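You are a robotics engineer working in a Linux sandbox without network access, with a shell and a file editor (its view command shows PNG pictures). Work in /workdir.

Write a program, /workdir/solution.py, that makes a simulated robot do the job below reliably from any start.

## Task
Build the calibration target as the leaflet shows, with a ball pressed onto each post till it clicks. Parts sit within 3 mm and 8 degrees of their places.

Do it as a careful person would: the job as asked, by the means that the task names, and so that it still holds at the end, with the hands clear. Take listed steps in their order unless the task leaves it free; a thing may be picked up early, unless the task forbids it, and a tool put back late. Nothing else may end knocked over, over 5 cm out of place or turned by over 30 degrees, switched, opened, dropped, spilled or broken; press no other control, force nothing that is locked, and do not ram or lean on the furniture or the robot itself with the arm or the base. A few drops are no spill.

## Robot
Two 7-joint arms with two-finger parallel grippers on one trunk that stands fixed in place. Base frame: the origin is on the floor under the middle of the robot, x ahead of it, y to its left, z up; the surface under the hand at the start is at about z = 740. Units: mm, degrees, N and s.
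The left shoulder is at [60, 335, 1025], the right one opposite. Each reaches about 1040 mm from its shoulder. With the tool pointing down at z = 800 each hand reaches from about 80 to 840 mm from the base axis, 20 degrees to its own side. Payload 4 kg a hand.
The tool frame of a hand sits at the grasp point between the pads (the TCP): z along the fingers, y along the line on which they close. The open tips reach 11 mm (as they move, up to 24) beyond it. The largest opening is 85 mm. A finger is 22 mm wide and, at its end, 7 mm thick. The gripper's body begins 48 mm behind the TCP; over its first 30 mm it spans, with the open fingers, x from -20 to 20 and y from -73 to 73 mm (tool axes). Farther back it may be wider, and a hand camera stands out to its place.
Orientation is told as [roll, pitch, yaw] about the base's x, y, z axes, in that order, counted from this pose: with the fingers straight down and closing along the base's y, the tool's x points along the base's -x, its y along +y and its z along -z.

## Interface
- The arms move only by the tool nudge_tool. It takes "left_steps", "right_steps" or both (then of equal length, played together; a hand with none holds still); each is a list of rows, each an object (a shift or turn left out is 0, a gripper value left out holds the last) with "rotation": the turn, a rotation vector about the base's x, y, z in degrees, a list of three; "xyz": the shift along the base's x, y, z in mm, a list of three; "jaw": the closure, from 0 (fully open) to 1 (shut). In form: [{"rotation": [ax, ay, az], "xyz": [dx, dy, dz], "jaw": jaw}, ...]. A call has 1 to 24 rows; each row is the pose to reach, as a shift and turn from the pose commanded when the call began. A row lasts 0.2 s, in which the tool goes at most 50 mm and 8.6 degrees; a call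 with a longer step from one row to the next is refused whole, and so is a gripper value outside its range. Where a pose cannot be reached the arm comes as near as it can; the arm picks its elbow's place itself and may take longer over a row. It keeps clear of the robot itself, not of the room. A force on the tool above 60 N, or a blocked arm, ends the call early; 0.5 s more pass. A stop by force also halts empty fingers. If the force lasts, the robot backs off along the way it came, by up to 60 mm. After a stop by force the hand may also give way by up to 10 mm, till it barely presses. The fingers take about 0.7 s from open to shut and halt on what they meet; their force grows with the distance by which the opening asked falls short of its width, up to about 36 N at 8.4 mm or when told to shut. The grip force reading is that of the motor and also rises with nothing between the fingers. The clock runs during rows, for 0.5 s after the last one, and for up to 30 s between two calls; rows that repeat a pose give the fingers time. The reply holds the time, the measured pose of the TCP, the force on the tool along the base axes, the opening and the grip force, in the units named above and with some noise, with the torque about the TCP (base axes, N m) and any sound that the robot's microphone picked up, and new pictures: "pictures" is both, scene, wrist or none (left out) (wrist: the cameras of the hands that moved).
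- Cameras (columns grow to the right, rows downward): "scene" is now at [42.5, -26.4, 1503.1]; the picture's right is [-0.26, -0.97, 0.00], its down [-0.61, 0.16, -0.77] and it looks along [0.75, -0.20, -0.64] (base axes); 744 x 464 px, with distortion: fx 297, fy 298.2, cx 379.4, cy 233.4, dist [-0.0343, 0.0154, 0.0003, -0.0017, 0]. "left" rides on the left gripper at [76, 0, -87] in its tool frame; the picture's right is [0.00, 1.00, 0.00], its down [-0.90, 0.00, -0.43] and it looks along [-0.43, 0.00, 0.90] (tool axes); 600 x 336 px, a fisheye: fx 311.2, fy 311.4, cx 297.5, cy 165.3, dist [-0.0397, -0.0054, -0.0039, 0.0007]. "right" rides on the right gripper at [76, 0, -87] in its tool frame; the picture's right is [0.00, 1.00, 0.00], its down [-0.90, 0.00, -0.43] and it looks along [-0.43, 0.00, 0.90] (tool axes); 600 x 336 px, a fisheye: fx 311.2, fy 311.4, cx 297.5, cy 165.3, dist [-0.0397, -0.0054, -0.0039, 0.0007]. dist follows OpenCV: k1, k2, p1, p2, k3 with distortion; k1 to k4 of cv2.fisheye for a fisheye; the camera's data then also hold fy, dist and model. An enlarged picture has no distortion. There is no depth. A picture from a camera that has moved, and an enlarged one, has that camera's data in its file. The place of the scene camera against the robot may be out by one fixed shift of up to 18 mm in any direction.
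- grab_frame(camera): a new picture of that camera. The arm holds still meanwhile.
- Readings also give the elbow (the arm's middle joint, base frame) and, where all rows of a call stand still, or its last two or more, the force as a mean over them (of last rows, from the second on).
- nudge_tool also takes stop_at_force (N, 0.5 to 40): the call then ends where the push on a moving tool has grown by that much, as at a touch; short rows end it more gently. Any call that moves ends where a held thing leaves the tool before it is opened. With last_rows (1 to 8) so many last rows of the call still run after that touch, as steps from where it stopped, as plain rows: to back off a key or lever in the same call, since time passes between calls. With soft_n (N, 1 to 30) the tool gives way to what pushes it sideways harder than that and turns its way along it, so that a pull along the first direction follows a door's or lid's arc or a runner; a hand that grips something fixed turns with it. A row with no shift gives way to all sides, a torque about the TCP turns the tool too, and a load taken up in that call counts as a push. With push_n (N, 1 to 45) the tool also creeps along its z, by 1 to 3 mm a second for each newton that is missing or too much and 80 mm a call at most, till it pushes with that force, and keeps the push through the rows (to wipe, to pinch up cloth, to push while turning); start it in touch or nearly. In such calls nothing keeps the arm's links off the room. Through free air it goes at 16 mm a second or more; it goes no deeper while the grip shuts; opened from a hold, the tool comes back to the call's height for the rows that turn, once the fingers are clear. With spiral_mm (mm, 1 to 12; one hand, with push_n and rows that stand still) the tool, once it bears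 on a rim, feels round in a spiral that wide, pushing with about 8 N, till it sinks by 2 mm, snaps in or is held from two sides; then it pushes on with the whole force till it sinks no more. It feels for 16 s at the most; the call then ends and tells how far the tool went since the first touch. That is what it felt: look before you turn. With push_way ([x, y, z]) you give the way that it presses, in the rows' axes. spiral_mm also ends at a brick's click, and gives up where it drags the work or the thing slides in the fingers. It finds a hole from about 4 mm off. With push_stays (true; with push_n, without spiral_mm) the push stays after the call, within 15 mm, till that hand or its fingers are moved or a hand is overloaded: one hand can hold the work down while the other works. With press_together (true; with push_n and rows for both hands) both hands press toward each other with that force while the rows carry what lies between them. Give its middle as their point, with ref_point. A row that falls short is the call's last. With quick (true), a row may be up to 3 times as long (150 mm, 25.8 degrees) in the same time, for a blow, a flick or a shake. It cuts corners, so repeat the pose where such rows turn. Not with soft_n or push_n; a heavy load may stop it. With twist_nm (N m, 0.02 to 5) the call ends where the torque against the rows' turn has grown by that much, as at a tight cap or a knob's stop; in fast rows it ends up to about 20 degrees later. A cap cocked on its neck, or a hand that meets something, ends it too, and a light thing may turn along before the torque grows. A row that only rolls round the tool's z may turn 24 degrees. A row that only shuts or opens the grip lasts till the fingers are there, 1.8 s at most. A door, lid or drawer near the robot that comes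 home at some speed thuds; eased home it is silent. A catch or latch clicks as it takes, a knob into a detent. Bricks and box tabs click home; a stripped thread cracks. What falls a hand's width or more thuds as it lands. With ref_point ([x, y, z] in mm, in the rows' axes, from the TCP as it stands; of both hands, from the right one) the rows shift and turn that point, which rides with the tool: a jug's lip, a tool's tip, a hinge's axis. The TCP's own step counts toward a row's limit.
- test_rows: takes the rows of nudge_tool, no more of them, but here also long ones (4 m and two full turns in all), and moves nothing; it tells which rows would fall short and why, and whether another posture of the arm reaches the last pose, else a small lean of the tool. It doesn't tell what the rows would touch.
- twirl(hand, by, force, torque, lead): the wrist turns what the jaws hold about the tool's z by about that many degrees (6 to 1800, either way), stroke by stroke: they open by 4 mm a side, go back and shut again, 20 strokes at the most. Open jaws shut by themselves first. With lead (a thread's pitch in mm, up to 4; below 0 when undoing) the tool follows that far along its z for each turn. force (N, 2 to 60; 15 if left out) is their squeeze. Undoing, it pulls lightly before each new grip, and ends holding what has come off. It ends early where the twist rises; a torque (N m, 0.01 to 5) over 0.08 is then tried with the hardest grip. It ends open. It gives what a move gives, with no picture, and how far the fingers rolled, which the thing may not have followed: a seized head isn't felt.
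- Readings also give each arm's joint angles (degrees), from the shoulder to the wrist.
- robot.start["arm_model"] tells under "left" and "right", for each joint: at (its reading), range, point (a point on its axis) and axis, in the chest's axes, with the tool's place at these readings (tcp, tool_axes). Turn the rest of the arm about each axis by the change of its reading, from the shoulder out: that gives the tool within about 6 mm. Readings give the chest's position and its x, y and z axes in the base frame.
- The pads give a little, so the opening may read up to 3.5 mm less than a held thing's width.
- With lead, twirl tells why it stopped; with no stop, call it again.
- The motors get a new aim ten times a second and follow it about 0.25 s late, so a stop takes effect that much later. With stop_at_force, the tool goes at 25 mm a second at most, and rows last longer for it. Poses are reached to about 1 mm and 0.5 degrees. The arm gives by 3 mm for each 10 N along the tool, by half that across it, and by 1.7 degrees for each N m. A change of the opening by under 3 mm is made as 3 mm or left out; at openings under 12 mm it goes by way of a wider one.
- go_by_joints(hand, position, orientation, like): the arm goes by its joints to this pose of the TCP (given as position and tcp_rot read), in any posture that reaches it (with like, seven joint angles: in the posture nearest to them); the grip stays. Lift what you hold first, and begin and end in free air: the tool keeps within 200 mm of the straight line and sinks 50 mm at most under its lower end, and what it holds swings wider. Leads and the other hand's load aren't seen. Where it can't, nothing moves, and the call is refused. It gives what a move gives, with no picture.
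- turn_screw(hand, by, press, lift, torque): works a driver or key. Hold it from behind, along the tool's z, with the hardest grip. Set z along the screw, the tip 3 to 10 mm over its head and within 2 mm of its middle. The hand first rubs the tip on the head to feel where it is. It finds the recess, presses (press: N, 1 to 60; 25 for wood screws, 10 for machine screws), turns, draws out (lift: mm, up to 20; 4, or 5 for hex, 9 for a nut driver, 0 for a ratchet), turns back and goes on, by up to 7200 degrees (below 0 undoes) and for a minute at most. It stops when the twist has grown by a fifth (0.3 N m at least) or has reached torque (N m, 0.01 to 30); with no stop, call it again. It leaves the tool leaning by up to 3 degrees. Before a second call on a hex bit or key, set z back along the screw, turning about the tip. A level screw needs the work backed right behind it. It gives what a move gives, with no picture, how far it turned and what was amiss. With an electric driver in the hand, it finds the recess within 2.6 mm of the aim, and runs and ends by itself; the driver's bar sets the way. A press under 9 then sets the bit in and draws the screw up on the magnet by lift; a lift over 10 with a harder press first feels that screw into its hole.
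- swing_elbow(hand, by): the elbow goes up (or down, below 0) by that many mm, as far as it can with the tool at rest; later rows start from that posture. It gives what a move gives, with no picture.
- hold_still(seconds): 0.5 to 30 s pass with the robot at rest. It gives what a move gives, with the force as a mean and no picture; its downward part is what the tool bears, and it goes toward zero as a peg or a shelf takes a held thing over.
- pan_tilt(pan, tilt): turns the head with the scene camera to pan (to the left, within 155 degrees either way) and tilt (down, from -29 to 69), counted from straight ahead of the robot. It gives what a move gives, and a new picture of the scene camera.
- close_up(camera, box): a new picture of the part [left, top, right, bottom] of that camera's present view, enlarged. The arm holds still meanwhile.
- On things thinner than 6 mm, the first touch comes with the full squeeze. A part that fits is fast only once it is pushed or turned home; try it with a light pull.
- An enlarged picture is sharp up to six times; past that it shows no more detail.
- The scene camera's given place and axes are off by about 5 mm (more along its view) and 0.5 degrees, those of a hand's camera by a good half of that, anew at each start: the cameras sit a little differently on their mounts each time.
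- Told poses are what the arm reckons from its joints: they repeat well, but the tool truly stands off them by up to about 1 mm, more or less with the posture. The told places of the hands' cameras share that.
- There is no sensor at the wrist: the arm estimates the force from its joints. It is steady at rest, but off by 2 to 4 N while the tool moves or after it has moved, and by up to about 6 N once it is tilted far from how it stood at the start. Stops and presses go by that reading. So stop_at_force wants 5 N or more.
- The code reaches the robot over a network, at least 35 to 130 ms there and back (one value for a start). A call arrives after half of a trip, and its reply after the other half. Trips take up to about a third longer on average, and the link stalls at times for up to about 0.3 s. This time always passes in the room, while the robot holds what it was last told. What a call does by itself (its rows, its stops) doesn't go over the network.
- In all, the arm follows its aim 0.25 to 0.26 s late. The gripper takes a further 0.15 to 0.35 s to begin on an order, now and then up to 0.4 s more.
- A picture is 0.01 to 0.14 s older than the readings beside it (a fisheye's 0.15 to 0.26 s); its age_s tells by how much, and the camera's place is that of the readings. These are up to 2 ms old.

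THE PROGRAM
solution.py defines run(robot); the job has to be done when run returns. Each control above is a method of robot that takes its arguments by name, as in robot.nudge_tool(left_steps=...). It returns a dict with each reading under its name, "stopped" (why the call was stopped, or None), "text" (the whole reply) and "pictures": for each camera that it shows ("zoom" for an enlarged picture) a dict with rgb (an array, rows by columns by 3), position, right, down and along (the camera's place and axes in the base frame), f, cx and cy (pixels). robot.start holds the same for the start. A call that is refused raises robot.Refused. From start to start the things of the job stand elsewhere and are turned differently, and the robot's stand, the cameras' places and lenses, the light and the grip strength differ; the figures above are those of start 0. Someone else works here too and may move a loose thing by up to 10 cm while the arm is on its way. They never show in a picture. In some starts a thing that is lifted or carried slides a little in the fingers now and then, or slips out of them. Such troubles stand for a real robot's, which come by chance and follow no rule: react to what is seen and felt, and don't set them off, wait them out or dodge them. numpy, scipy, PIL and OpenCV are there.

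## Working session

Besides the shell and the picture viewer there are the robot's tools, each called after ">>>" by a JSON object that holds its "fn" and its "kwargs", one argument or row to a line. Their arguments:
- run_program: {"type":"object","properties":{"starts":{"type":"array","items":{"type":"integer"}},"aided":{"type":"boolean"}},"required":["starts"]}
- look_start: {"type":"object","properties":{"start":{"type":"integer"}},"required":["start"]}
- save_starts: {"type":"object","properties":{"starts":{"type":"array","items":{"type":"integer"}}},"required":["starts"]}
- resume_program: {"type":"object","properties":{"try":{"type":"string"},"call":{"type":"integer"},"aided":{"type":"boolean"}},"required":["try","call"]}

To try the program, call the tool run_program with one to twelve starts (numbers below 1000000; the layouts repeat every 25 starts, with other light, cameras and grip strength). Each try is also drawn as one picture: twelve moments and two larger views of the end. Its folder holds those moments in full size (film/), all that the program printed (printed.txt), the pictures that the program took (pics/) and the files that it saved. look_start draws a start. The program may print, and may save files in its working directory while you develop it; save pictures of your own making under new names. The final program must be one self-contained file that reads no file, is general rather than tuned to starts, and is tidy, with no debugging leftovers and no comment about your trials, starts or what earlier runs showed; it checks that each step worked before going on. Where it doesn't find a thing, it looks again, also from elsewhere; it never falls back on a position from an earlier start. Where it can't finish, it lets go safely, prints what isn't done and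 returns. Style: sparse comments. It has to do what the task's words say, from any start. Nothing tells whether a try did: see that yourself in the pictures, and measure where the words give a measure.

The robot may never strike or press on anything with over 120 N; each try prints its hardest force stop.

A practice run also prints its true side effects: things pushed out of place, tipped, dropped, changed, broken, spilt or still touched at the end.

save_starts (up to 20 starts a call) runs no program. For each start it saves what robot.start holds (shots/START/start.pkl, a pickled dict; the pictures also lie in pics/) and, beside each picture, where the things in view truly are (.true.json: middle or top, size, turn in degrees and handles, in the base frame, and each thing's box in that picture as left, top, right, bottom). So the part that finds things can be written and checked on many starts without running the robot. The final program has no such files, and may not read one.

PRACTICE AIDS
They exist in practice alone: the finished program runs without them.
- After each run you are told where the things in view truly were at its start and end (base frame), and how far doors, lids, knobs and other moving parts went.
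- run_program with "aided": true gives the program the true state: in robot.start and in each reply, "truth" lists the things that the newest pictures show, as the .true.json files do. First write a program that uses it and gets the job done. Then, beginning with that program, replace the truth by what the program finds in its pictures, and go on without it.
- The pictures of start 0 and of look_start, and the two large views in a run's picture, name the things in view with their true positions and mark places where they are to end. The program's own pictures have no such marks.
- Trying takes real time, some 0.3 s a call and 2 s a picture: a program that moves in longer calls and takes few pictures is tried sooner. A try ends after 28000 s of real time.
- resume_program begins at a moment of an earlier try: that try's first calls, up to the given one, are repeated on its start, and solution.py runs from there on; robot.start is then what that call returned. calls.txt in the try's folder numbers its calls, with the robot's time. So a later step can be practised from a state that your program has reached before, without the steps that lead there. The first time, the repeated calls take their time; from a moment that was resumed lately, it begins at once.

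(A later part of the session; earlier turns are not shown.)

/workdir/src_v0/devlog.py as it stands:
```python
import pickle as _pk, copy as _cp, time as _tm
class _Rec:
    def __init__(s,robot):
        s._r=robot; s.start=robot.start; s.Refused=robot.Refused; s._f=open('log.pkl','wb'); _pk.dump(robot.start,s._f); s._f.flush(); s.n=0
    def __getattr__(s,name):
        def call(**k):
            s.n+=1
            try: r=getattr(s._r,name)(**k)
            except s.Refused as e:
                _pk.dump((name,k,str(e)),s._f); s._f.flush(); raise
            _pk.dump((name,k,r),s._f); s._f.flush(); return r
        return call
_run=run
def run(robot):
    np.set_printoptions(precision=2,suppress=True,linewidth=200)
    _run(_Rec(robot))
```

```bash
cd /workdir && cat mk.sh && ./mk.sh final && python3 lint.py; wc -l solution.py; grep -n "note(\|devlog\|open(\|pickle\|truth" solution.py | head
```

```text
#!/bin/bash
cd /workdir
if [ "$1" = final ]; then python3 - <<'P'
import glob,re
parts=[''.join(l for l in open(f) if not l.lstrip().startswith('note(')).strip('\n') for f in sorted(glob.glob('src/[1-8]*.py'))]
s='\n\n\n'.join(parts)+'\n'
assert 'note(' not in s
open('solution.py','w').write(s)
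P
else f=""; for a in "$@"; do f="$f src/$a.py"; done; cat src/[1-8]*.py $f src/devlog.py > solution.py; fi
python3 -c "import runpy;runpy.run_path('solution.py')" && date
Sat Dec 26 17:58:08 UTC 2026
unused def run
2125 lines; longest [130, 130, 130, 130, 130] over 130: 0 over 120: 40
2124 solution.py
```

>>> {"fn": "run_program", "kwargs": {
  "starts": [401,409,413,417,419,422,402,406,410,415,418,423]
}}

```text
start 401: the program ran to its end; ended at 1051 s after 701 calls; force stops 0; side effects: none; picture: runs/033_start401/film.png
truly, at the start (base frame, mm): socket plate middle [617.0, 55.0, 751.0], turned -72.0 degrees; red post middle [600.0, 393.0, 770.0], turned -78.0 degrees; yellow post middle [787.0, 472.0, 748.0], turned 104.0 degrees; green post middle [593.0, 174.0, 754.0], turned -153.0 degrees; blue post middle [714.0, 315.0, 794.0], turned -78.0 degrees; chequered tile middle [767.0, -274.0, 758.0], turned 152.0 degrees; white gauge ball middle [494.0, -113.0, 753.0], turned 152.0 degrees; white gauge ball middle [778.0, 6.0, 753.0], turned 5.0 degrees; white gauge ball middle [608.0, -307.0, 762.0], turned -159.0 degrees; white gauge ball middle [589.0, -230.0, 762.0], turned 113.0 degrees; post board middle [655.0, 353.0, 748.0], turned -78.0 degrees; ball board middle [676.0, -224.0, 747.0], turned -87.0 degrees
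truly, at the end (base frame, mm): socket plate middle [617.0, 55.0, 751.0], turned -72.0 degrees; red post middle [563.0, 102.0, 771.0], turned -71.0 degrees; yellow post middle [603.0, -15.0, 779.0], turned 108.0 degrees; green post middle [634.0, 128.0, 787.0], turned 48.0 degrees; blue post middle [671.0, 8.0, 795.0], turned -100.0 degrees; chequered tile middle [617.0, 55.0, 765.0], turned -72.0 degrees; white gauge ball middle [603.0, -15.0, 813.0], turned 143.0 degrees; white gauge ball middle [671.0, 8.0, 845.0], turned -6.0 degrees; white gauge ball middle [632.0, 126.0, 829.0], turned -140.0 degrees; white gauge ball middle [563.0, 102.0, 797.0], turned 131.0 degrees; green hose plug middle [406.0, 742.0, 756.0], turned 0.0 degrees; red hose plug middle [447.0, 742.0, 756.0], turned 0.0 degrees
Trying again: the tile part slipped out of the right hand.
Trying again: the tile part slipped out of the left hand.
Trying again: the tile part slipped out of the left hand.
The calibration target is built.

start 409: the program ran to its end; ended at 944 s after 612 calls; force stops 0; side effects: none; picture: runs/033_start409/film.png
truly, at the start (base frame, mm): socket plate middle [654.0, 110.0, 751.0], turned -109.0 degrees; red post middle [623.0, 415.0, 770.0], turned -90.0 degrees; yellow post middle [493.0, 426.0, 769.0], turned 63.0 degrees; green post middle [796.0, 305.0, 750.0], turned 79.0 degrees; blue post middle [718.0, 315.0, 794.0], turned -90.0 degrees; chequered tile middle [686.0, -219.0, 758.0], turned -106.0 degrees; white gauge ball middle [828.0, -184.0, 753.0], turned 16.0 degrees; white gauge ball middle [493.0, -203.0, 753.0], turned 177.0 degrees; white gauge ball middle [517.0, 31.0, 753.0], turned 130.0 degrees; white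 gauge ball middle [688.0, -95.0, 762.0], turned 37.0 degrees; ball board middle [653.0, -152.0, 747.0], turned -91.0 degrees; post board middle [668.0, 365.0, 748.0], turned -90.0 degrees
truly, at the end (base frame, mm): socket plate middle [654.0, 110.0, 751.0], turned -109.0 degrees; red post middle [640.0, 180.0, 771.0], turned -109.0 degrees; yellow post middle [600.0, 63.0, 779.0], turned 11.0 degrees; green post middle [708.0, 154.0, 787.0], turned -109.0 degrees; blue post middle [668.0, 40.0, 795.0], turned -112.0 degrees; chequered tile middle [654.0, 110.0, 765.0], turned -109.0 degrees; white gauge ball middle [668.0, 40.0, 845.0], turned 42.0 degrees; white gauge ball middle [600.0, 63.0, 813.0], turned 173.0 degrees; white gauge ball middle [640.0, 180.0, 797.0], turned 156.0 degrees; white gauge ball middle [709.0, 157.0, 829.0], turned 49.0 degrees; green hose plug middle [406.0, 792.0, 756.0], turned 0.0 degrees; red hose plug middle [447.0, 792.0, 756.0], turned 0.0 degrees
The calibration target is built.

start 413: the program ran to its end; ended at 1276 s after 818 calls; force stops 0; side effects: none; picture: runs/033_start413/film.png
truly, at the start (base frame, mm): socket plate middle [623.0, 117.0, 751.0], turned -102.0 degrees; red post middle [550.0, 437.0, 770.0], turned -76.0 degrees; yellow post middle [469.0, 313.0, 748.0], turned 102.0 degrees; green post middle [652.0, 570.0, 745.0], turned 17.0 degrees; blue post middle [666.0, 363.0, 794.0], turned -76.0 degrees; chequered tile middle [608.0, -220.0, 758.0], turned 26.0 degrees; white gauge ball middle [468.0, 111.0, 753.0], turned -77.0 degrees; white gauge ball middle [742.0, -296.0, 753.0], turned -5.0 degrees; white gauge ball middle [542.0, -163.0, 762.0], turned 116.0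 degrees; white gauge ball middle [800.0, -171.0, 753.0], turned 168.0 degrees; ball board middle [646.0, -151.0, 747.0], turned -92.0 degrees; post board middle [606.0, 400.0, 748.0], turned -76.0 degrees; red hose plug middle [397.0, 792.0, 756.0], turned 0.0 degrees; green hose plug middle [356.0, 792.0, 756.0], turned 0.0 degrees; calibration leaflet middle [882.0, 129.0, 873.0], turned -90.0 degrees
truly, at the end (base frame, mm): socket plate middle [623.0, 117.0, 751.0], turned -102.0 degrees; red post middle [601.0, 186.0, 771.0], turned -102.0 degrees; yellow post middle [575.0, 64.0, 779.0], turned 18.0 degrees; green post middle [675.0, 171.0, 787.0], turned 18.0 degrees; blue post middle [645.0, 49.0, 795.0], turned -97.0 degrees; chequered tile middle [623.0, 117.0, 765.0], turned -103.0 degrees; white gauge ball middle [601.0, 186.0, 797.0], turned -61.0 degrees; white gauge ball middle [672.0, 170.0, 829.0], turned 7.0 degrees; white gauge ball middle [575.0, 64.0, 813.0], turned 119.0 degrees; white gauge ball middle [645.0, 49.0, 845.0], turned 90.0 degrees; green hose plug middle [356.0, 792.0, 756.0], turned 0.0 degrees; red hose plug middle [397.0, 792.0, 756.0], turned 0.0 degrees
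Trying again: the tile part has been moved.
The calibration target is built.

start 417: the program ran to its end; ended at 871 s after 596 calls; force stops 0; side effects: none; picture: runs/033_start417/film.png
truly, at the start (base frame, mm): socket plate middle [638.0, 100.0, 751.0], turned -90.0 degrees; red post middle [609.0, 421.0, 770.0], turned -90.0 degrees; yellow post middle [734.0, 183.0, 769.0], turned -47.0 degrees; green post middle [763.0, 32.0, 777.0], turned -133.0 degrees; blue post middle [704.0, 321.0, 794.0], turned -90.0 degrees; chequered tile middle [870.0, -180.0, 749.0], turned 148.0 degrees; white gauge ball middle [658.0, 224.0, 753.0], turned 44.0 degrees; white gauge ball middle [533.0, 174.0, 753.0], turned -78.0 degrees; white gauge ball middle [662.0, -318.0, 753.0], turned 83.0 degrees; white gauge ball middle [792.0, -104.0, 753.0], turned -164.0 degrees; post board middle [654.0, 371.0, 748.0], turned -90.0 degrees; ball board middle [636.0, -129.0, 747.0], turned -81.0 degrees
truly, at the end (base frame, mm): socket plate middle [638.0, 100.0, 751.0], turned -90.0 degrees; red post middle [602.0, 162.0, 771.0], turned -90.0 degrees; yellow post middle [602.0, 38.0, 779.0], turned -90.0 degrees; green post middle [674.0, 159.0, 787.0], turned -90.0 degrees; blue post middle [674.0, 38.0, 795.0], turned -111.0 degrees; chequered tile middle [638.0, 100.0, 765.0], turned -90.0 degrees; white gauge ball middle [602.0, 162.0, 797.0], turned 29.0 degrees; white gauge ball middle [602.0, 38.0, 813.0], turned -78.0 degrees; white gauge ball middle [674.0, 38.0, 845.0], turned 98.0 degrees; white gauge ball middle [674.0, 162.0, 829.0], turned -150.0 degrees; green hose plug middle [406.0, 792.0, 756.0], turned 0.0 degrees; red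 hose plug middle [447.0, 792.0, 756.0], turned 0.0 degrees
Trying again: the yellow part slipped out of the left hand.
The calibration target is built.

start 419: the program ran to its end; ended at 1181 s after 742 calls; force stops 0; side effects: none; picture: runs/033_start419/film.png
truly, at the start (base frame, mm): socket plate middle [650.0, 12.0, 751.0], turned -93.0 degrees; red post middle [607.0, 321.0, 770.0], turned -84.0 degrees; yellow post middle [938.0, 292.0, 769.0], turned 125.0 degrees; green post middle [671.0, 373.0, 786.0], turned -40.0 degrees; blue post middle [712.0, 232.0, 794.0], turned -84.0 degrees; chequered tile middle [617.0, -395.0, 758.0], turned -8.0 degrees; white gauge ball middle [704.0, -352.0, 762.0], turned 29.0 degrees; white gauge ball middle [542.0, -10.0, 753.0], turned -6.0 degrees; white gauge ball middle [506.0, 50.0, 753.0], turned 43.0 degrees; white gauge ball middle [759.0, -352.0, 762.0], turned 80.0 degrees; post board middle [657.0, 276.0, 748.0], turned -84.0 degrees; ball board middle [653.0, -291.0, 747.0], turned -77.0 degrees
truly, at the end (base frame, mm): socket plate middle [650.0, 12.0, 751.0], turned -93.0 degrees; red post middle [617.0, 75.0, 771.0], turned -93.0 degrees; yellow post middle [610.0, -48.0, 779.0], turned 87.0 degrees; green post middle [689.0, 68.0, 787.0], turned -93.0 degrees; blue post middle [683.0, -52.0, 795.0], turned -110.0 degrees; chequered tile middle [650.0, 12.0, 765.0], turned -93.0 degrees; white gauge ball middle [610.0, -48.0, 813.0], turned 56.0 degrees; white gauge ball middle [617.0, 75.0, 797.0], turned 5.0 degrees; white gauge ball middle [689.0, 72.0, 829.0], turned 69.0 degrees; white gauge ball middle [683.0, -52.0, 845.0], turned -78.0 degrees; green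 hose plug middle [406.0, 692.0, 756.0], turned 0.0 degrees; red hose plug middle [447.0, 692.0, 756.0], turned 0.0 degrees
Trying again: the ball part slipped out of the right hand.
The calibration target is built.

start 422: the program ran to its end; ended at 1057 s after 681 calls; force stops 0; side effects: none; picture: runs/033_start422/film.png
truly, at the start (base frame, mm): socket plate middle [624.0, 131.0, 751.0], turned -67.0 degrees; red post middle [631.0, 437.0, 770.0], turned -92.0 degrees; yellow post middle [766.0, 533.0, 748.0], turned -8.0 degrees; green post middle [480.0, 410.0, 777.0], turned 64.0 degrees; blue post middle [722.0, 333.0, 794.0], turned -92.0 degrees; chequered tile middle [681.0, -316.0, 756.0], turned 162.0 degrees; white gauge ball middle [686.0, -27.0, 753.0], turned -139.0 degrees; white gauge ball middle [650.0, -15.0, 753.0], turned 36.0 degrees; white gauge ball middle [778.0, 237.0, 753.0], turned -164.0 degrees; white gauge ball middle [772.0, -223.0, 762.0], turned 146.0 degrees; post board middle [674.0, 385.0, 748.0], turned -92.0 degrees; ball board middle [686.0, -199.0, 747.0], turned -93.0 degrees
truly, at the end (base frame, mm): socket plate middle [624.0, 131.0, 751.0], turned -67.0 degrees; red post middle [567.0, 175.0, 771.0], turned -158.0 degrees; yellow post middle [614.0, 60.0, 779.0], turned 52.0 degrees; green post middle [635.0, 205.0, 787.0], turned 53.0 degrees; blue post middle [681.0, 88.0, 795.0], turned -119.0 degrees; chequered tile middle [624.0, 131.0, 765.0], turned -67.0 degrees; white gauge ball middle [633.0, 202.0, 829.0], turned -89.0 degrees; white gauge ball middle [567.0, 175.0, 797.0], turned 45.0 degrees; white gauge ball middle [681.0, 88.0, 845.0], turned -176.0 degrees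; white gauge ball middle [614.0, 60.0, 813.0], turned 168.0 degrees; green hose plug middle [406.0, 792.0, 756.0], turned 0.0 degrees; red hose plug middle [447.0, 792.0, 756.0], turned 0.0 degrees
Trying again: the ball part has been moved.
The calibration target is built.

start 402: the program ran to its end; ended at 936 s after 635 calls; force stops 0; side effects: none; picture: runs/033_start402/film.png
truly, at the start (base frame, mm): socket plate middle [622.0, -58.0, 751.0], turned -90.0 degrees; red post middle [577.0, 285.0, 770.0], turned -95.0 degrees; yellow post middle [723.0, 4.0, 769.0], turned 11.0 degrees; green post middle [633.0, 272.0, 786.0], turned -69.0 degrees; blue post middle [662.0, 176.0, 794.0], turned -95.0 degrees; chequered tile middle [499.0, -364.0, 755.0], turned -166.0 degrees; white gauge ball middle [586.0, -163.0, 753.0], turned -140.0 degrees; white gauge ball middle [728.0, -341.0, 762.0], turned 9.0 degrees; white gauge ball middle [526.0, -132.0, 753.0], turned -78.0 degrees; white gauge ball middle [724.0, -240.0, 762.0], turned -36.0 degrees; post board middle [617.0, 231.0, 748.0], turned -95.0 degrees; ball board middle [622.0, -326.0, 747.0], turned -91.0 degrees; calibration leaflet middle [872.0, -18.0, 873.0], turned -89.0 degrees
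truly, at the end (base frame, mm): socket plate middle [622.0, -58.0, 751.0], turned -90.0 degrees; red post middle [586.0, 4.0, 771.0], turned -91.0 degrees; yellow post middle [585.0, -120.0, 779.0], turned 30.0 degrees; green post middle [659.0, 0.0, 787.0], turned -90.0 degrees; blue post middle [657.0, -120.0, 795.0], turned -109.0 degrees; chequered tile middle [622.0, -58.0, 765.0], turned -90.0 degrees; white gauge ball middle [657.0, -120.0, 845.0], turned 108.0 degrees; white gauge ball middle [659.0, 4.0, 829.0], turned 38.0 degrees; white gauge ball middle [585.0, -120.0, 813.0], turned -94.0 degrees; white gauge ball middle [586.0, 4.0, 797.0], turned -7.0 degrees; green hose plug middle [356.0, 642.0, 756.0], turned 0.0 degrees; red hose plug middle [397.0, 642.0, 756.0], turned 0.0 degrees; hose board middle [330.0, 870.0, 744.0], turned -90.0 degrees
Trying again: the ball part has been moved.
The calibration target is built.

start 406: the program ran to its end; ended at 858 s after 566 calls; force stops 0; side effects: none; picture: runs/033_start406/film.png
truly, at the start (base frame, mm): socket plate middle [640.0, 52.0, 751.0], turned -85.0 degrees; red post middle [610.0, 332.0, 770.0], turned -78.0 degrees; yellow post middle [680.0, 446.0, 769.0], turned 81.0 degrees; green post middle [721.0, 380.0, 786.0], turned -44.0 degrees; blue post middle [723.0, 253.0, 794.0], turned -78.0 degrees; chequered tile middle [665.0, -345.0, 754.0], turned -168.0 degrees; white gauge ball middle [583.0, -198.0, 762.0], turned 105.0 degrees; white gauge ball middle [479.0, -297.0, 753.0], turned 81.0 degrees; white gauge ball middle [622.0, -138.0, 762.0], turned -100.0 degrees; white gauge ball middle [775.0, -46.0, 753.0], turned -103.0 degrees; ball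 board middle [635.0, -221.0, 747.0], turned -82.0 degrees; post board middle [664.0, 292.0, 748.0], turned -78.0 degrees
truly, at the end (base frame, mm): socket plate middle [640.0, 52.0, 751.0], turned -85.0 degrees; red post middle [599.0, 111.0, 771.0], turned -85.0 degrees; yellow post middle [609.0, -13.0, 779.0], turned 35.0 degrees; green post middle [671.0, 114.0, 787.0], turned -85.0 degrees; blue post middle [681.0, -6.0, 795.0], turned -96.0 degrees; chequered tile middle [640.0, 53.0, 765.0], turned -85.0 degrees; white gauge ball middle [609.0, -13.0, 813.0], turned 110.0 degrees; white gauge ball middle [671.0, 117.0, 829.0], turned -155.0 degrees; white gauge ball middle [599.0, 111.0, 797.0], turned -96.0 degrees; white gauge ball middle [681.0, -6.0, 845.0], turned -98.0 degrees; green hose plug middle [406.0, 742.0, 756.0], turned 0.0 degrees; red hose plug middle [447.0, 742.0, 756.0], turned 0.0 degrees
The calibration target is built.

start 410: the program ran to its end; ended at 961 s after 600 calls; force stops 0; side effects: none; picture: runs/033_start410/film.png
truly, at the start (base frame, mm): socket plate middle [662.0, 131.0, 751.0], turned -95.0 degrees; red post middle [611.0, 422.0, 770.0], turned -97.0 degrees; yellow post middle [775.0, 205.0, 769.0], turned -156.0 degrees; green post middle [718.0, 355.0, 786.0], turned 25.0 degrees; blue post middle [693.0, 311.0, 794.0], turned -97.0 degrees; chequered tile middle [583.0, -223.0, 758.0], turned 176.0 degrees; white gauge ball middle [740.0, -26.0, 753.0], turned 48.0 degrees; white gauge ball middle [760.0, -309.0, 762.0], turned 84.0 degrees; white gauge ball middle [653.0, -8.0, 753.0], turned 63.0 degrees; white gauge ball middle [644.0, -36.0, 753.0], turned 58.0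 degrees; post board middle [649.0, 367.0, 748.0], turned -97.0 degrees; ball board middle [680.0, -203.0, 747.0], turned -89.0 degrees
truly, at the end (base frame, mm): socket plate middle [662.0, 131.0, 751.0], turned -95.0 degrees; red post middle [632.0, 196.0, 771.0], turned -95.0 degrees; yellow post middle [621.0, 73.0, 779.0], turned -154.0 degrees; green post middle [707.0, 192.0, 787.0], turned 25.0 degrees; blue post middle [692.0, 66.0, 795.0], turned -111.0 degrees; chequered tile middle [662.0, 131.0, 765.0], turned -95.0 degrees; white gauge ball middle [704.0, 190.0, 829.0], turned 58.0 degrees; white gauge ball middle [692.0, 66.0, 845.0], turned 108.0 degrees; white gauge ball middle [621.0, 73.0, 813.0], turned 57.0 degrees; white gauge ball middle [632.0, 196.0, 797.0], turned 86.0 degrees; green hose plug middle [406.0, 792.0, 756.0], turned 0.0 degrees; red hose plug middle [447.0, 792.0, 756.0], turned 0.0 degrees
Trying again: the tile part slipped out of the left hand.
The calibration target is built.

start 415: the program ran to its end; ended at 857 s after 566 calls; force stops 0; side effects: none; picture: runs/033_start415/film.png
truly, at the start (base frame, mm): socket plate middle [573.0, -34.0, 751.0], turned -74.0 degrees; red post middle [550.0, 266.0, 770.0], turned -87.0 degrees; yellow post middle [714.0, 8.0, 769.0], turned -10.0 degrees; green post middle [439.0, 294.0, 750.0], turned -161.0 degrees; blue post middle [651.0, 172.0, 794.0], turned -87.0 degrees; chequered tile middle [666.0, -409.0, 758.0], turned 39.0 degrees; white gauge ball middle [524.0, -375.0, 762.0], turned 144.0 degrees; white gauge ball middle [732.0, -289.0, 753.0], turned -10.0 degrees; white gauge ball middle [486.0, -309.0, 762.0], turned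 -96.0 degrees; white gauge ball middle [596.0, -167.0, 753.0], turned 177.0 degrees; ball board middle [580.0, -330.0, 747.0], turned -91.0 degrees; post board middle [598.0, 219.0, 748.0], turned -87.0 degrees; calibration leaflet middle [873.0, -50.0, 873.0], turned -90.0 degrees
truly, at the end (base frame, mm): socket plate middle [573.0, -34.0, 751.0], turned -74.0 degrees; red post middle [521.0, 15.0, 771.0], turned -74.0 degrees; yellow post middle [555.0, -104.0, 779.0], turned -14.0 degrees; green post middle [591.0, 32.0, 787.0], turned -74.0 degrees; blue post middle [624.0, -84.0, 795.0], turned -110.0 degrees; chequered tile middle [573.0, -34.0, 765.0], turned -74.0 degrees; white gauge ball middle [624.0, -84.0, 845.0], turned 160.0 degrees; white gauge ball middle [555.0, -104.0, 813.0], turned 22.0 degrees; white gauge ball middle [590.0, 36.0, 829.0], turned -79.0 degrees; white gauge ball middle [521.0, 15.0, 797.0], turned -167.0 degrees; green hose plug middle [356.0, 642.0, 756.0], turned 0.0 degrees; red hose plug middle [397.0, 642.0, 756.0], turned 0.0 degrees; hose board middle [330.0, 870.0, 744.0], turned -90.0 degrees
The calibration target is built.

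start 418: the program ran to its end; ended at 836 s after 532 calls; force stops 0; side effects: none; picture: runs/033_start418/film.png
truly, at the start (base frame, mm): socket plate middle [674.0, 77.0, 751.0], turned -88.0 degrees; red post middle [623.0, 365.0, 770.0], turned -90.0 degrees; yellow post middle [499.0, 294.0, 769.0], turned -157.0 degrees; green post middle [513.0, 79.0, 777.0], turned -16.0 degrees; blue post middle [718.0, 265.0, 794.0], turned -90.0 degrees; chequered tile middle [702.0, -334.0, 758.0], turned 122.0 degrees; white gauge ball middle [751.0, -278.0, 762.0], turned 30.0 degrees; white gauge ball middle [568.0, -217.0, 762.0], turned -92.0 degrees; white gauge ball middle [780.0, -3.0, 753.0], turned 64.0 degrees; white gauge ball middle [673.0, -125.0, 762.0], turned -83.0 degrees; post board middle [668.0, 315.0, 748.0], turned -90.0 degrees; ball board middle [668.0, -230.0, 747.0], turned -73.0 degrees
truly, at the end (base frame, mm): socket plate middle [674.0, 77.0, 751.0], turned -88.0 degrees; red post middle [636.0, 137.0, 771.0], turned -88.0 degrees; yellow post middle [639.0, 13.0, 779.0], turned -148.0 degrees; green post middle [711.0, 142.0, 787.0], turned 32.0 degrees; blue post middle [711.0, 16.0, 795.0], turned -108.0 degrees; chequered tile middle [674.0, 77.0, 765.0], turned -88.0 degrees; white gauge ball middle [708.0, 140.0, 829.0], turned 45.0 degrees; white gauge ball middle [636.0, 137.0, 797.0], turned -75.0 degrees; white gauge ball middle [711.0, 16.0, 845.0], turned 64.0 degrees; white gauge ball middle [639.0, 13.0, 813.0], turned -81.0 degrees; green hose plug middle [406.0, 742.0, 756.0], turned 0.0 degrees; red hose plug middle [447.0, 742.0, 756.0], turned 0.0 degrees
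The calibration target is built.

start 423: the program ran to its end; ended at 962 s after 642 calls; force stops 0; side effects: none; picture: runs/033_start423/film.png
truly, at the start (base frame, mm): socket plate middle [590.0, -41.0, 751.0], turned -93.0 degrees; red post middle [549.0, 250.0, 770.0], turned -84.0 degrees; yellow post middle [504.0, 142.0, 778.0], turned -126.0 degrees; green post middle [602.0, 309.0, 786.0], turned -12.0 degrees; blue post middle [654.0, 161.0, 794.0], turned -84.0 degrees; chequered tile middle [405.0, -173.0, 749.0], turned -39.0 degrees; white gauge ball middle [581.0, -154.0, 753.0], turned -156.0 degrees; white gauge ball middle [459.0, -33.0, 753.0], turned -46.0 degrees; white gauge ball middle [706.0, -107.0, 753.0], turned 69.0 degrees; white gauge ball middle [672.0, -381.0, 762.0], turned -1.0 degrees; ball board middle [596.0, -287.0, 747.0], turned -88.0 degrees; post board middle [599.0, 205.0, 748.0], turned -84.0 degrees; calibration leaflet middle [845.0, -79.0, 873.0], turned -93.0 degrees
truly, at the end (base frame, mm): socket plate middle [591.0, -41.0, 751.0], turned -93.0 degrees; red post middle [558.0, 22.0, 771.0], turned -93.0 degrees; yellow post middle [551.0, -102.0, 779.0], turned -153.0 degrees; green post middle [633.0, 20.0, 787.0], turned 27.0 degrees; blue post middle [623.0, -105.0, 795.0], turned -96.0 degrees; chequered tile middle [590.0, -41.0, 765.0], turned -93.0 degrees; white gauge ball middle [623.0, -105.0, 845.0], turned -69.0 degrees; white gauge ball middle [558.0, 22.0, 797.0], turned -33.0 degrees; white gauge ball middle [630.0, 19.0, 829.0], turned 81.0 degrees; white gauge ball middle [551.0, -102.0, 813.0], turned 18.0 degrees; green hose plug middle [356.0, 642.0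, 756.0], turned 0.0 degrees; red hose plug middle [397.0, 642.0, 756.0], turned 0.0 degrees; hose board middle [330.0, 870.0, 744.0], turned -90.0 degrees
Trying again: the ball part has been moved.
The calibration target is built.
```

View /workdir/runs/033_start401/film.png

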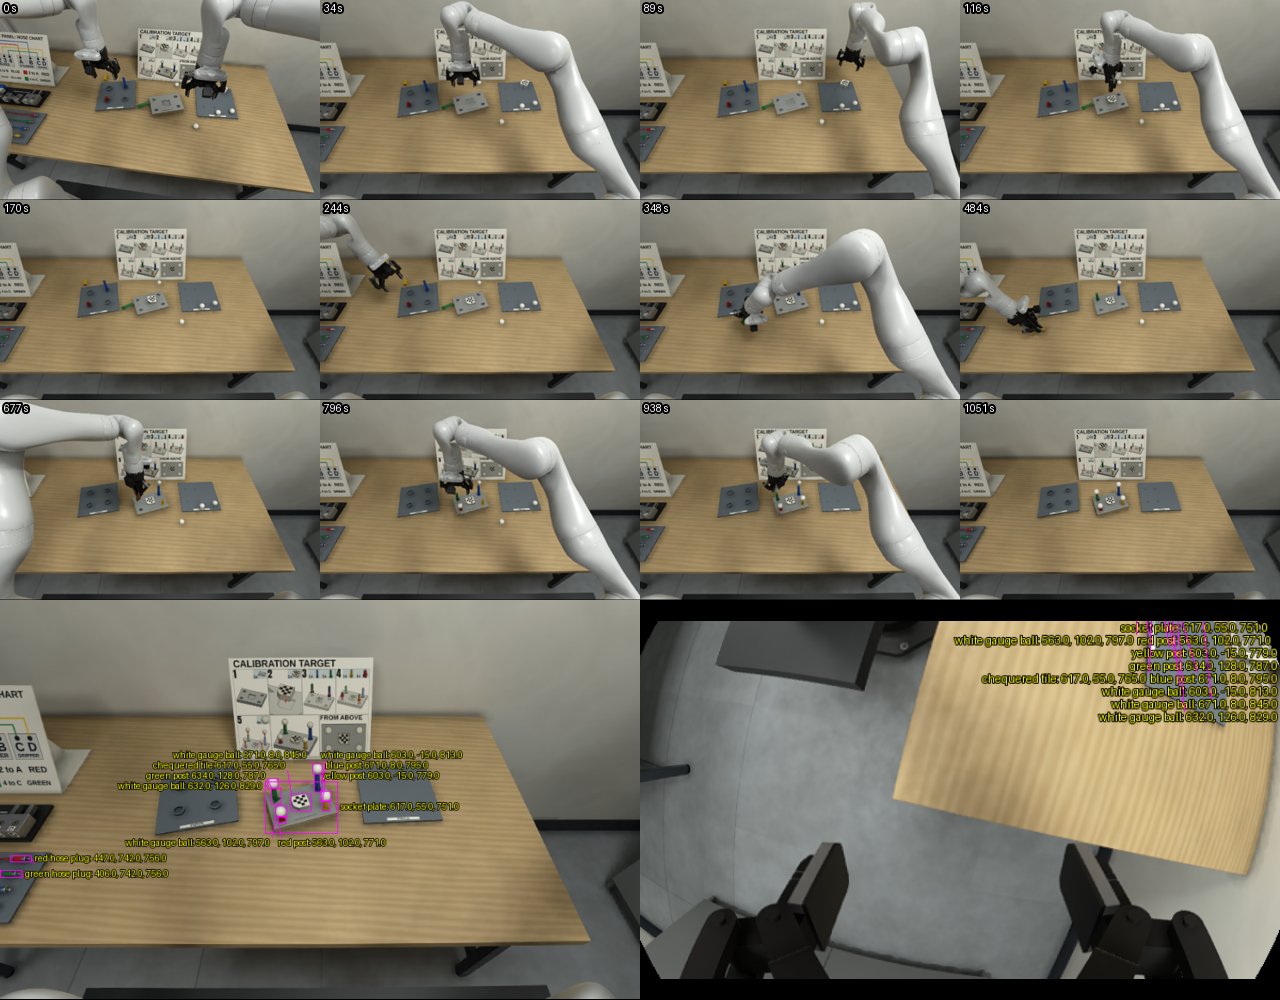

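```bash
cd /workdir && ls runs/033_start401 && cat runs/033_start401/printed.txt && head -c 1500 runs/033_start401/calls.txt; cat t25.py
```

```text
calls.txt
film
film.png
pics
printed.txt
solution.py
Trying again: the tile part slipped out of the right hand.
Trying again: the tile part slipped out of the left hand.
Trying again: the tile part slipped out of the left hand.
The calibration target is built.
1 3.8 s nudge_tool
2 4.9 s hold_still
3 9.2 s nudge_tool
4 10.3 s hold_still
5 11.4 s pan_tilt
6 11.5 s close_up
7 11.5 s close_up
8 11.6 s close_up
9 11.7 s close_up
10 17.5 s nudge_tool
11 18.6 s hold_still
12 18.6 s close_up
13 18.7 s close_up
14 19.1 s close_up
15 22.9 s nudge_tool
16 23.9 s hold_still
17 27.5 s nudge_tool
18 28.6 s hold_still
19 28.6 s close_up
20 28.7 s close_up
21 29.0 s close_up
22 33.3 s nudge_tool
23 34.3 s hold_still
24 34.4 s close_up
25 38.9 s nudge_tool
26 40.0 s hold_still
27 40.0 s close_up
28 44.3 s nudge_tool
29 45.4 s hold_still
30 51.5 s nudge_tool
31 54.9 s nudge_tool
32 55.9 s hold_still
33 56.0 s close_up
34 71.4 s nudge_tool
35 74.8 s nudge_tool
36 75.8 s hold_still
37 81.5 s nudge_tool
38 82.5 s hold_still
39 82.6 s close_up
40 85.3 s nudge_tool
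41 86.4 s hold_still
42 86.4 s close_up
43 89.0 s nudge_tool
44 90.0 s hold_still
45 90.1 s close_up
46 92.3 s nudge_tool
47 93.0 s nudge_tool
48 97.2 s nudge_tool
49 98.2 s hold_still
50 98.3 s close_up
51 99.1 s nudge_tool
52 100.5 s nudge_tool
53 102.0 s nudge_tool
54 103.1 s hold_still
55 104.0 s nudge_tool
56 109.4 s nudge_tool
57 111.8 s nudge_tool
58 112.9 s hold_still
59 114.2 s nudge_tool
60 116.0 s nudge_tool
61 117.3 s nudge_tool
62 121.9 s nudge_tool
63 122.9 s hold_still
64 123.0 s close_up
65 123.0 s close_up
66 123.1 s close_up
67 123.2 s close_up
68 135.8 s nudge_tool
69 136.9 s hold_still
70 136.9 s close_up
71 138.9 s nudge_tool
72 140.0 s hold_still
73 140.0 s close_up
74 14exec(open('dbg.py').read())
d=sys.argv[1]; a,b=int(sys.argv[2]),int(sys.argv[3])
L=[l.split() for l in open(f'runs/{d}/calls.txt')]
ns=[int(l[0]) for l in L if l[3] in('close_up','pan_tilt')]
fs=sorted([f for f in glob.glob(f'runs/{d}/pics/*.png') if not os.path.basename(f).startswith('000')],key=lambda f:int(os.path.basename(f).split('_')[0]))
print(len(ns),len(fs))
sel=[(n,f) for n,f in zip(ns,fs) if a<=n<=b]
for n,f in sel: print(n,L[n-1][1],f,json.load(open(f[:-3]+'json'))['position'])
sheet([cv2.imread(f)[...,::-1] for n,f in sel],4,size=400,labels=[n for n,f in sel])
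```

```bash
cd /workdir && python3 t25.py 033_start401 45 175; sed -n 50,175p runs/033_start401/calls.txt | tr '\n' ';'
```

```text
212 212
45 90.1 runs/033_start401/pics/056_zoom.png [820.0, -301.1, 988.1]
50 98.3 runs/033_start401/pics/062_zoom.png [820.9, -300.6, 898.3]
64 123.0 runs/033_start401/pics/080_zoom.png [33.8, 0.0, 1483.9]
65 123.0 runs/033_start401/pics/081_zoom.png [33.8, 0.0, 1483.9]
66 123.1 runs/033_start401/pics/082_zoom.png [33.8, 0.0, 1483.9]
67 123.2 runs/033_start401/pics/083_zoom.png [33.8, 0.0, 1483.9]
70 136.9 runs/033_start401/pics/087_zoom.png [740.5, 89.6, 978.2]
73 140.0 runs/033_start401/pics/090_zoom.png [582.6, -69.7, 977.5]
76 146.3 runs/033_start401/pics/094_zoom.png [550.6, 29.4, 979.4]
81 153.3 runs/033_start401/pics/100_zoom.png [551.0, 28.3, 901.6]
93 170.1 runs/033_start401/pics/113_zoom.png [33.8, 0.0, 1483.9]
94 170.1 runs/033_start401/pics/114_zoom.png [33.8, 0.0, 1483.9]
95 170.2 runs/033_start401/pics/115_zoom.png [33.8, 0.0, 1483.9]
96 170.2 runs/033_start401/pics/117_zoom.png [33.8, 0.0, 1483.9]
99 183.5 runs/033_start401/pics/121_zoom.png [741.4, 90.2, 978.3]
102 186.6 runs/033_start401/pics/124_zoom.png [581.9, -70.1, 977.3]
105 190.8 runs/033_start401/pics/127_zoom.png [698.8, 61.4, 980.0]
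110 197.8 runs/033_start401/pics/133_zoom.png [698.8, 59.8, 901.7]
123 217.2 runs/033_start401/pics/148_zoom.png [33.8, 0.0, 1483.9]
124 217.3 runs/033_start401/pics/149_zoom.png [33.8, 0.0, 1483.9]
125 217.3 runs/033_start401/pics/150_zoom.png [33.8, 0.0, 1483.9]
126 217.4 runs/033_start401/pics/151_zoom.png [33.8, 0.0, 1483.9]
129 227.9 runs/033_start401/pics/155_zoom.png [729.7, 98.7, 977.7]
132 231.0 runs/033_start401/pics/158_zoom.png [570.1, -60.9, 978.1]
135 236.5 runs/033_start401/pics/161_zoom.png [33.8, 0.0, 1483.9]
136 236.6 runs/033_start401/pics/162_zoom.png [33.8, 0.0, 1483.9]
137 236.6 runs/033_start401/pics/163_zoom.png [33.8, 0.0, 1483.9]
138 236.7 runs/033_start401/pics/164_zoom.png [33.8, 0.0, 1483.9]
141 245.6 runs/033_start401/pics/168_zoom.png [586.4, 385.2, 999.8]
142 245.7 runs/033_start401/pics/169_zoom.png [586.5, 385.2, 999.9]
145 249.3 runs/033_start401/pics/172_zoom.png [679.4, 179.9, 977.8]
146 249.4 runs/033_start401/pics/173_zoom.png [679.4, 179.9, 977.8]
149 256.0 runs/033_start401/pics/176_zoom.png [776.1, 325.1, 992.5]
154 261.8 runs/033_start401/pics/182_zoom.png [776.9, 324.6, 944.9]
162 273.3 runs/033_start401/pics/191_zoom.png [732.0, -5.7, 968.3]
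163 274.1 runs/033_start401/pics/192_zoom.png [732.0, -5.7, 968.4]
167 277.4 runs/033_start401/pics/196_zoom.png [730.0, -5.1, 951.4]
168 278.1 runs/033_start401/pics/197_zoom.png [730.0, -5.1, 951.4]
174 286.9 runs/033_start401/pics/204_zoom.png [730.8, -5.7, 924.9]
50 98.3 s close_up;51 99.1 s nudge_tool;52 100.5 s nudge_tool;53 102.0 s nudge_tool;54 103.1 s hold_still;55 104.0 s nudge_tool;56 109.4 s nudge_tool;57 111.8 s nudge_tool;58 112.9 s hold_still;59 114.2 s nudge_tool;60 116.0 s nudge_tool;61 117.3 s nudge_tool;62 121.9 s nudge_tool;63 122.9 s hold_still;64 123.0 s close_up;65 123.0 s close_up;66 123.1 s close_up;67 123.2 s close_up;68 135.8 s nudge_tool;69 136.9 s hold_still;70 136.9 s close_up;71 138.9 s nudge_tool;72 140.0 s hold_still;73 140.0 s close_up;74 145.2 s nudge_tool;75 146.3 s hold_still;76 146.3 s close_up;77 147.8 s nudge_tool;78 148.6 s nudge_tool;79 152.2 s nudge_tool;80 153.2 s hold_still;81 153.3 s close_up;82 154.2 s nudge_tool;83 155.5 s nudge_tool;84 157.1 s nudge_tool;85 158.1 s hold_still;86 159.4 s nudge_tool;87 160.5 s hold_still;88 161.7 s nudge_tool;89 163.4 s nudge_tool;90 165.0 s nudge_tool;91 169.0 s nudge_tool;92 170.0 s hold_still;93 170.1 s close_up;94 170.1 s close_up;95 170.2 s close_up;96 170.2 s close_up;97 182.4 s nudge_tool;98 183.4 s hold_still;99 183.5 s close_up;100 185.5 s nudge_tool;101 186.6 s hold_still;102 186.6 s close_up;103 189.7 s nudge_tool;104 190.8 s hold_still;105 190.8 s close_up;106 192.3 s nudge_tool;107 193.0 s nudge_tool;108 196.7 s nudge_tool;109 197.7 s hold_still;110 197.8 s close_up;111 198.7 s nudge_tool;112 200.0 s nudge_tool;113 201.3 s nudge_tool;114 202.4 s hold_still;115 203.3 s nudge_tool;116 205.1 s nudge_tool;117 206.1 s hold_still;118 207.3 s nudge_tool;119 209.0 s nudge_tool;120 210.3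 s nudge_tool;121 216.1 s nudge_tool;122 217.2 s hold_still;123 217.2 s close_up;124 217.3 s close_up;125 217.3 s close_up;126 217.4 s close_up;127 226.8 s nudge_tool;128 227.9 s hold_still;129 227.9 s close_up;130 229.9 s nudge_tool;131 230.9 s hold_still;132 231.0 s close_up;133 235.4 s nudge_tool;134 236.5 s hold_still;135 236.5 s close_up;136 236.6 s close_up;137 236.6 s close_up;138 236.7 s close_up;139 244.5 s nudge_tool;140 245.5 s hold_still;141 245.6 s close_up;142 245.7 s close_up;143 248.2 s nudge_tool;144 249.3 s hold_still;145 249.3 s close_up;146 249.4 s close_up;147 254.9 s nudge_tool;148 256.0 s hold_still;149 256.0 s close_up;150 257.5 s nudge_tool;151 258.2 s nudge_tool;152 260.7 s nudge_tool;153 261.7 s hold_still;154 261.8 s close_up;155 262.6 s nudge_tool;156 264.1 s nudge_tool;157 265.3 s nudge_tool;158 266.4 s hold_still;159 268.1 s nudge_tool;160 272.2 s nudge_tool;161 273.2 s hold_still;162 273.3 s close_up;163 274.1 s close_up;164 275.0 s nudge_tool;165 276.3 s nudge_tool;166 277.3 s hold_still;167 277.4 s close_up;168 278.1 s close_up;169 279.0 s nudge_tool;170 282.4 s nudge_tool;171 283.6 s nudge_tool;172 285.8 s nudge_tool;173 286.8 s hold_still;174 286.9 s close_up;175 289.0 s nudge_tool;
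```

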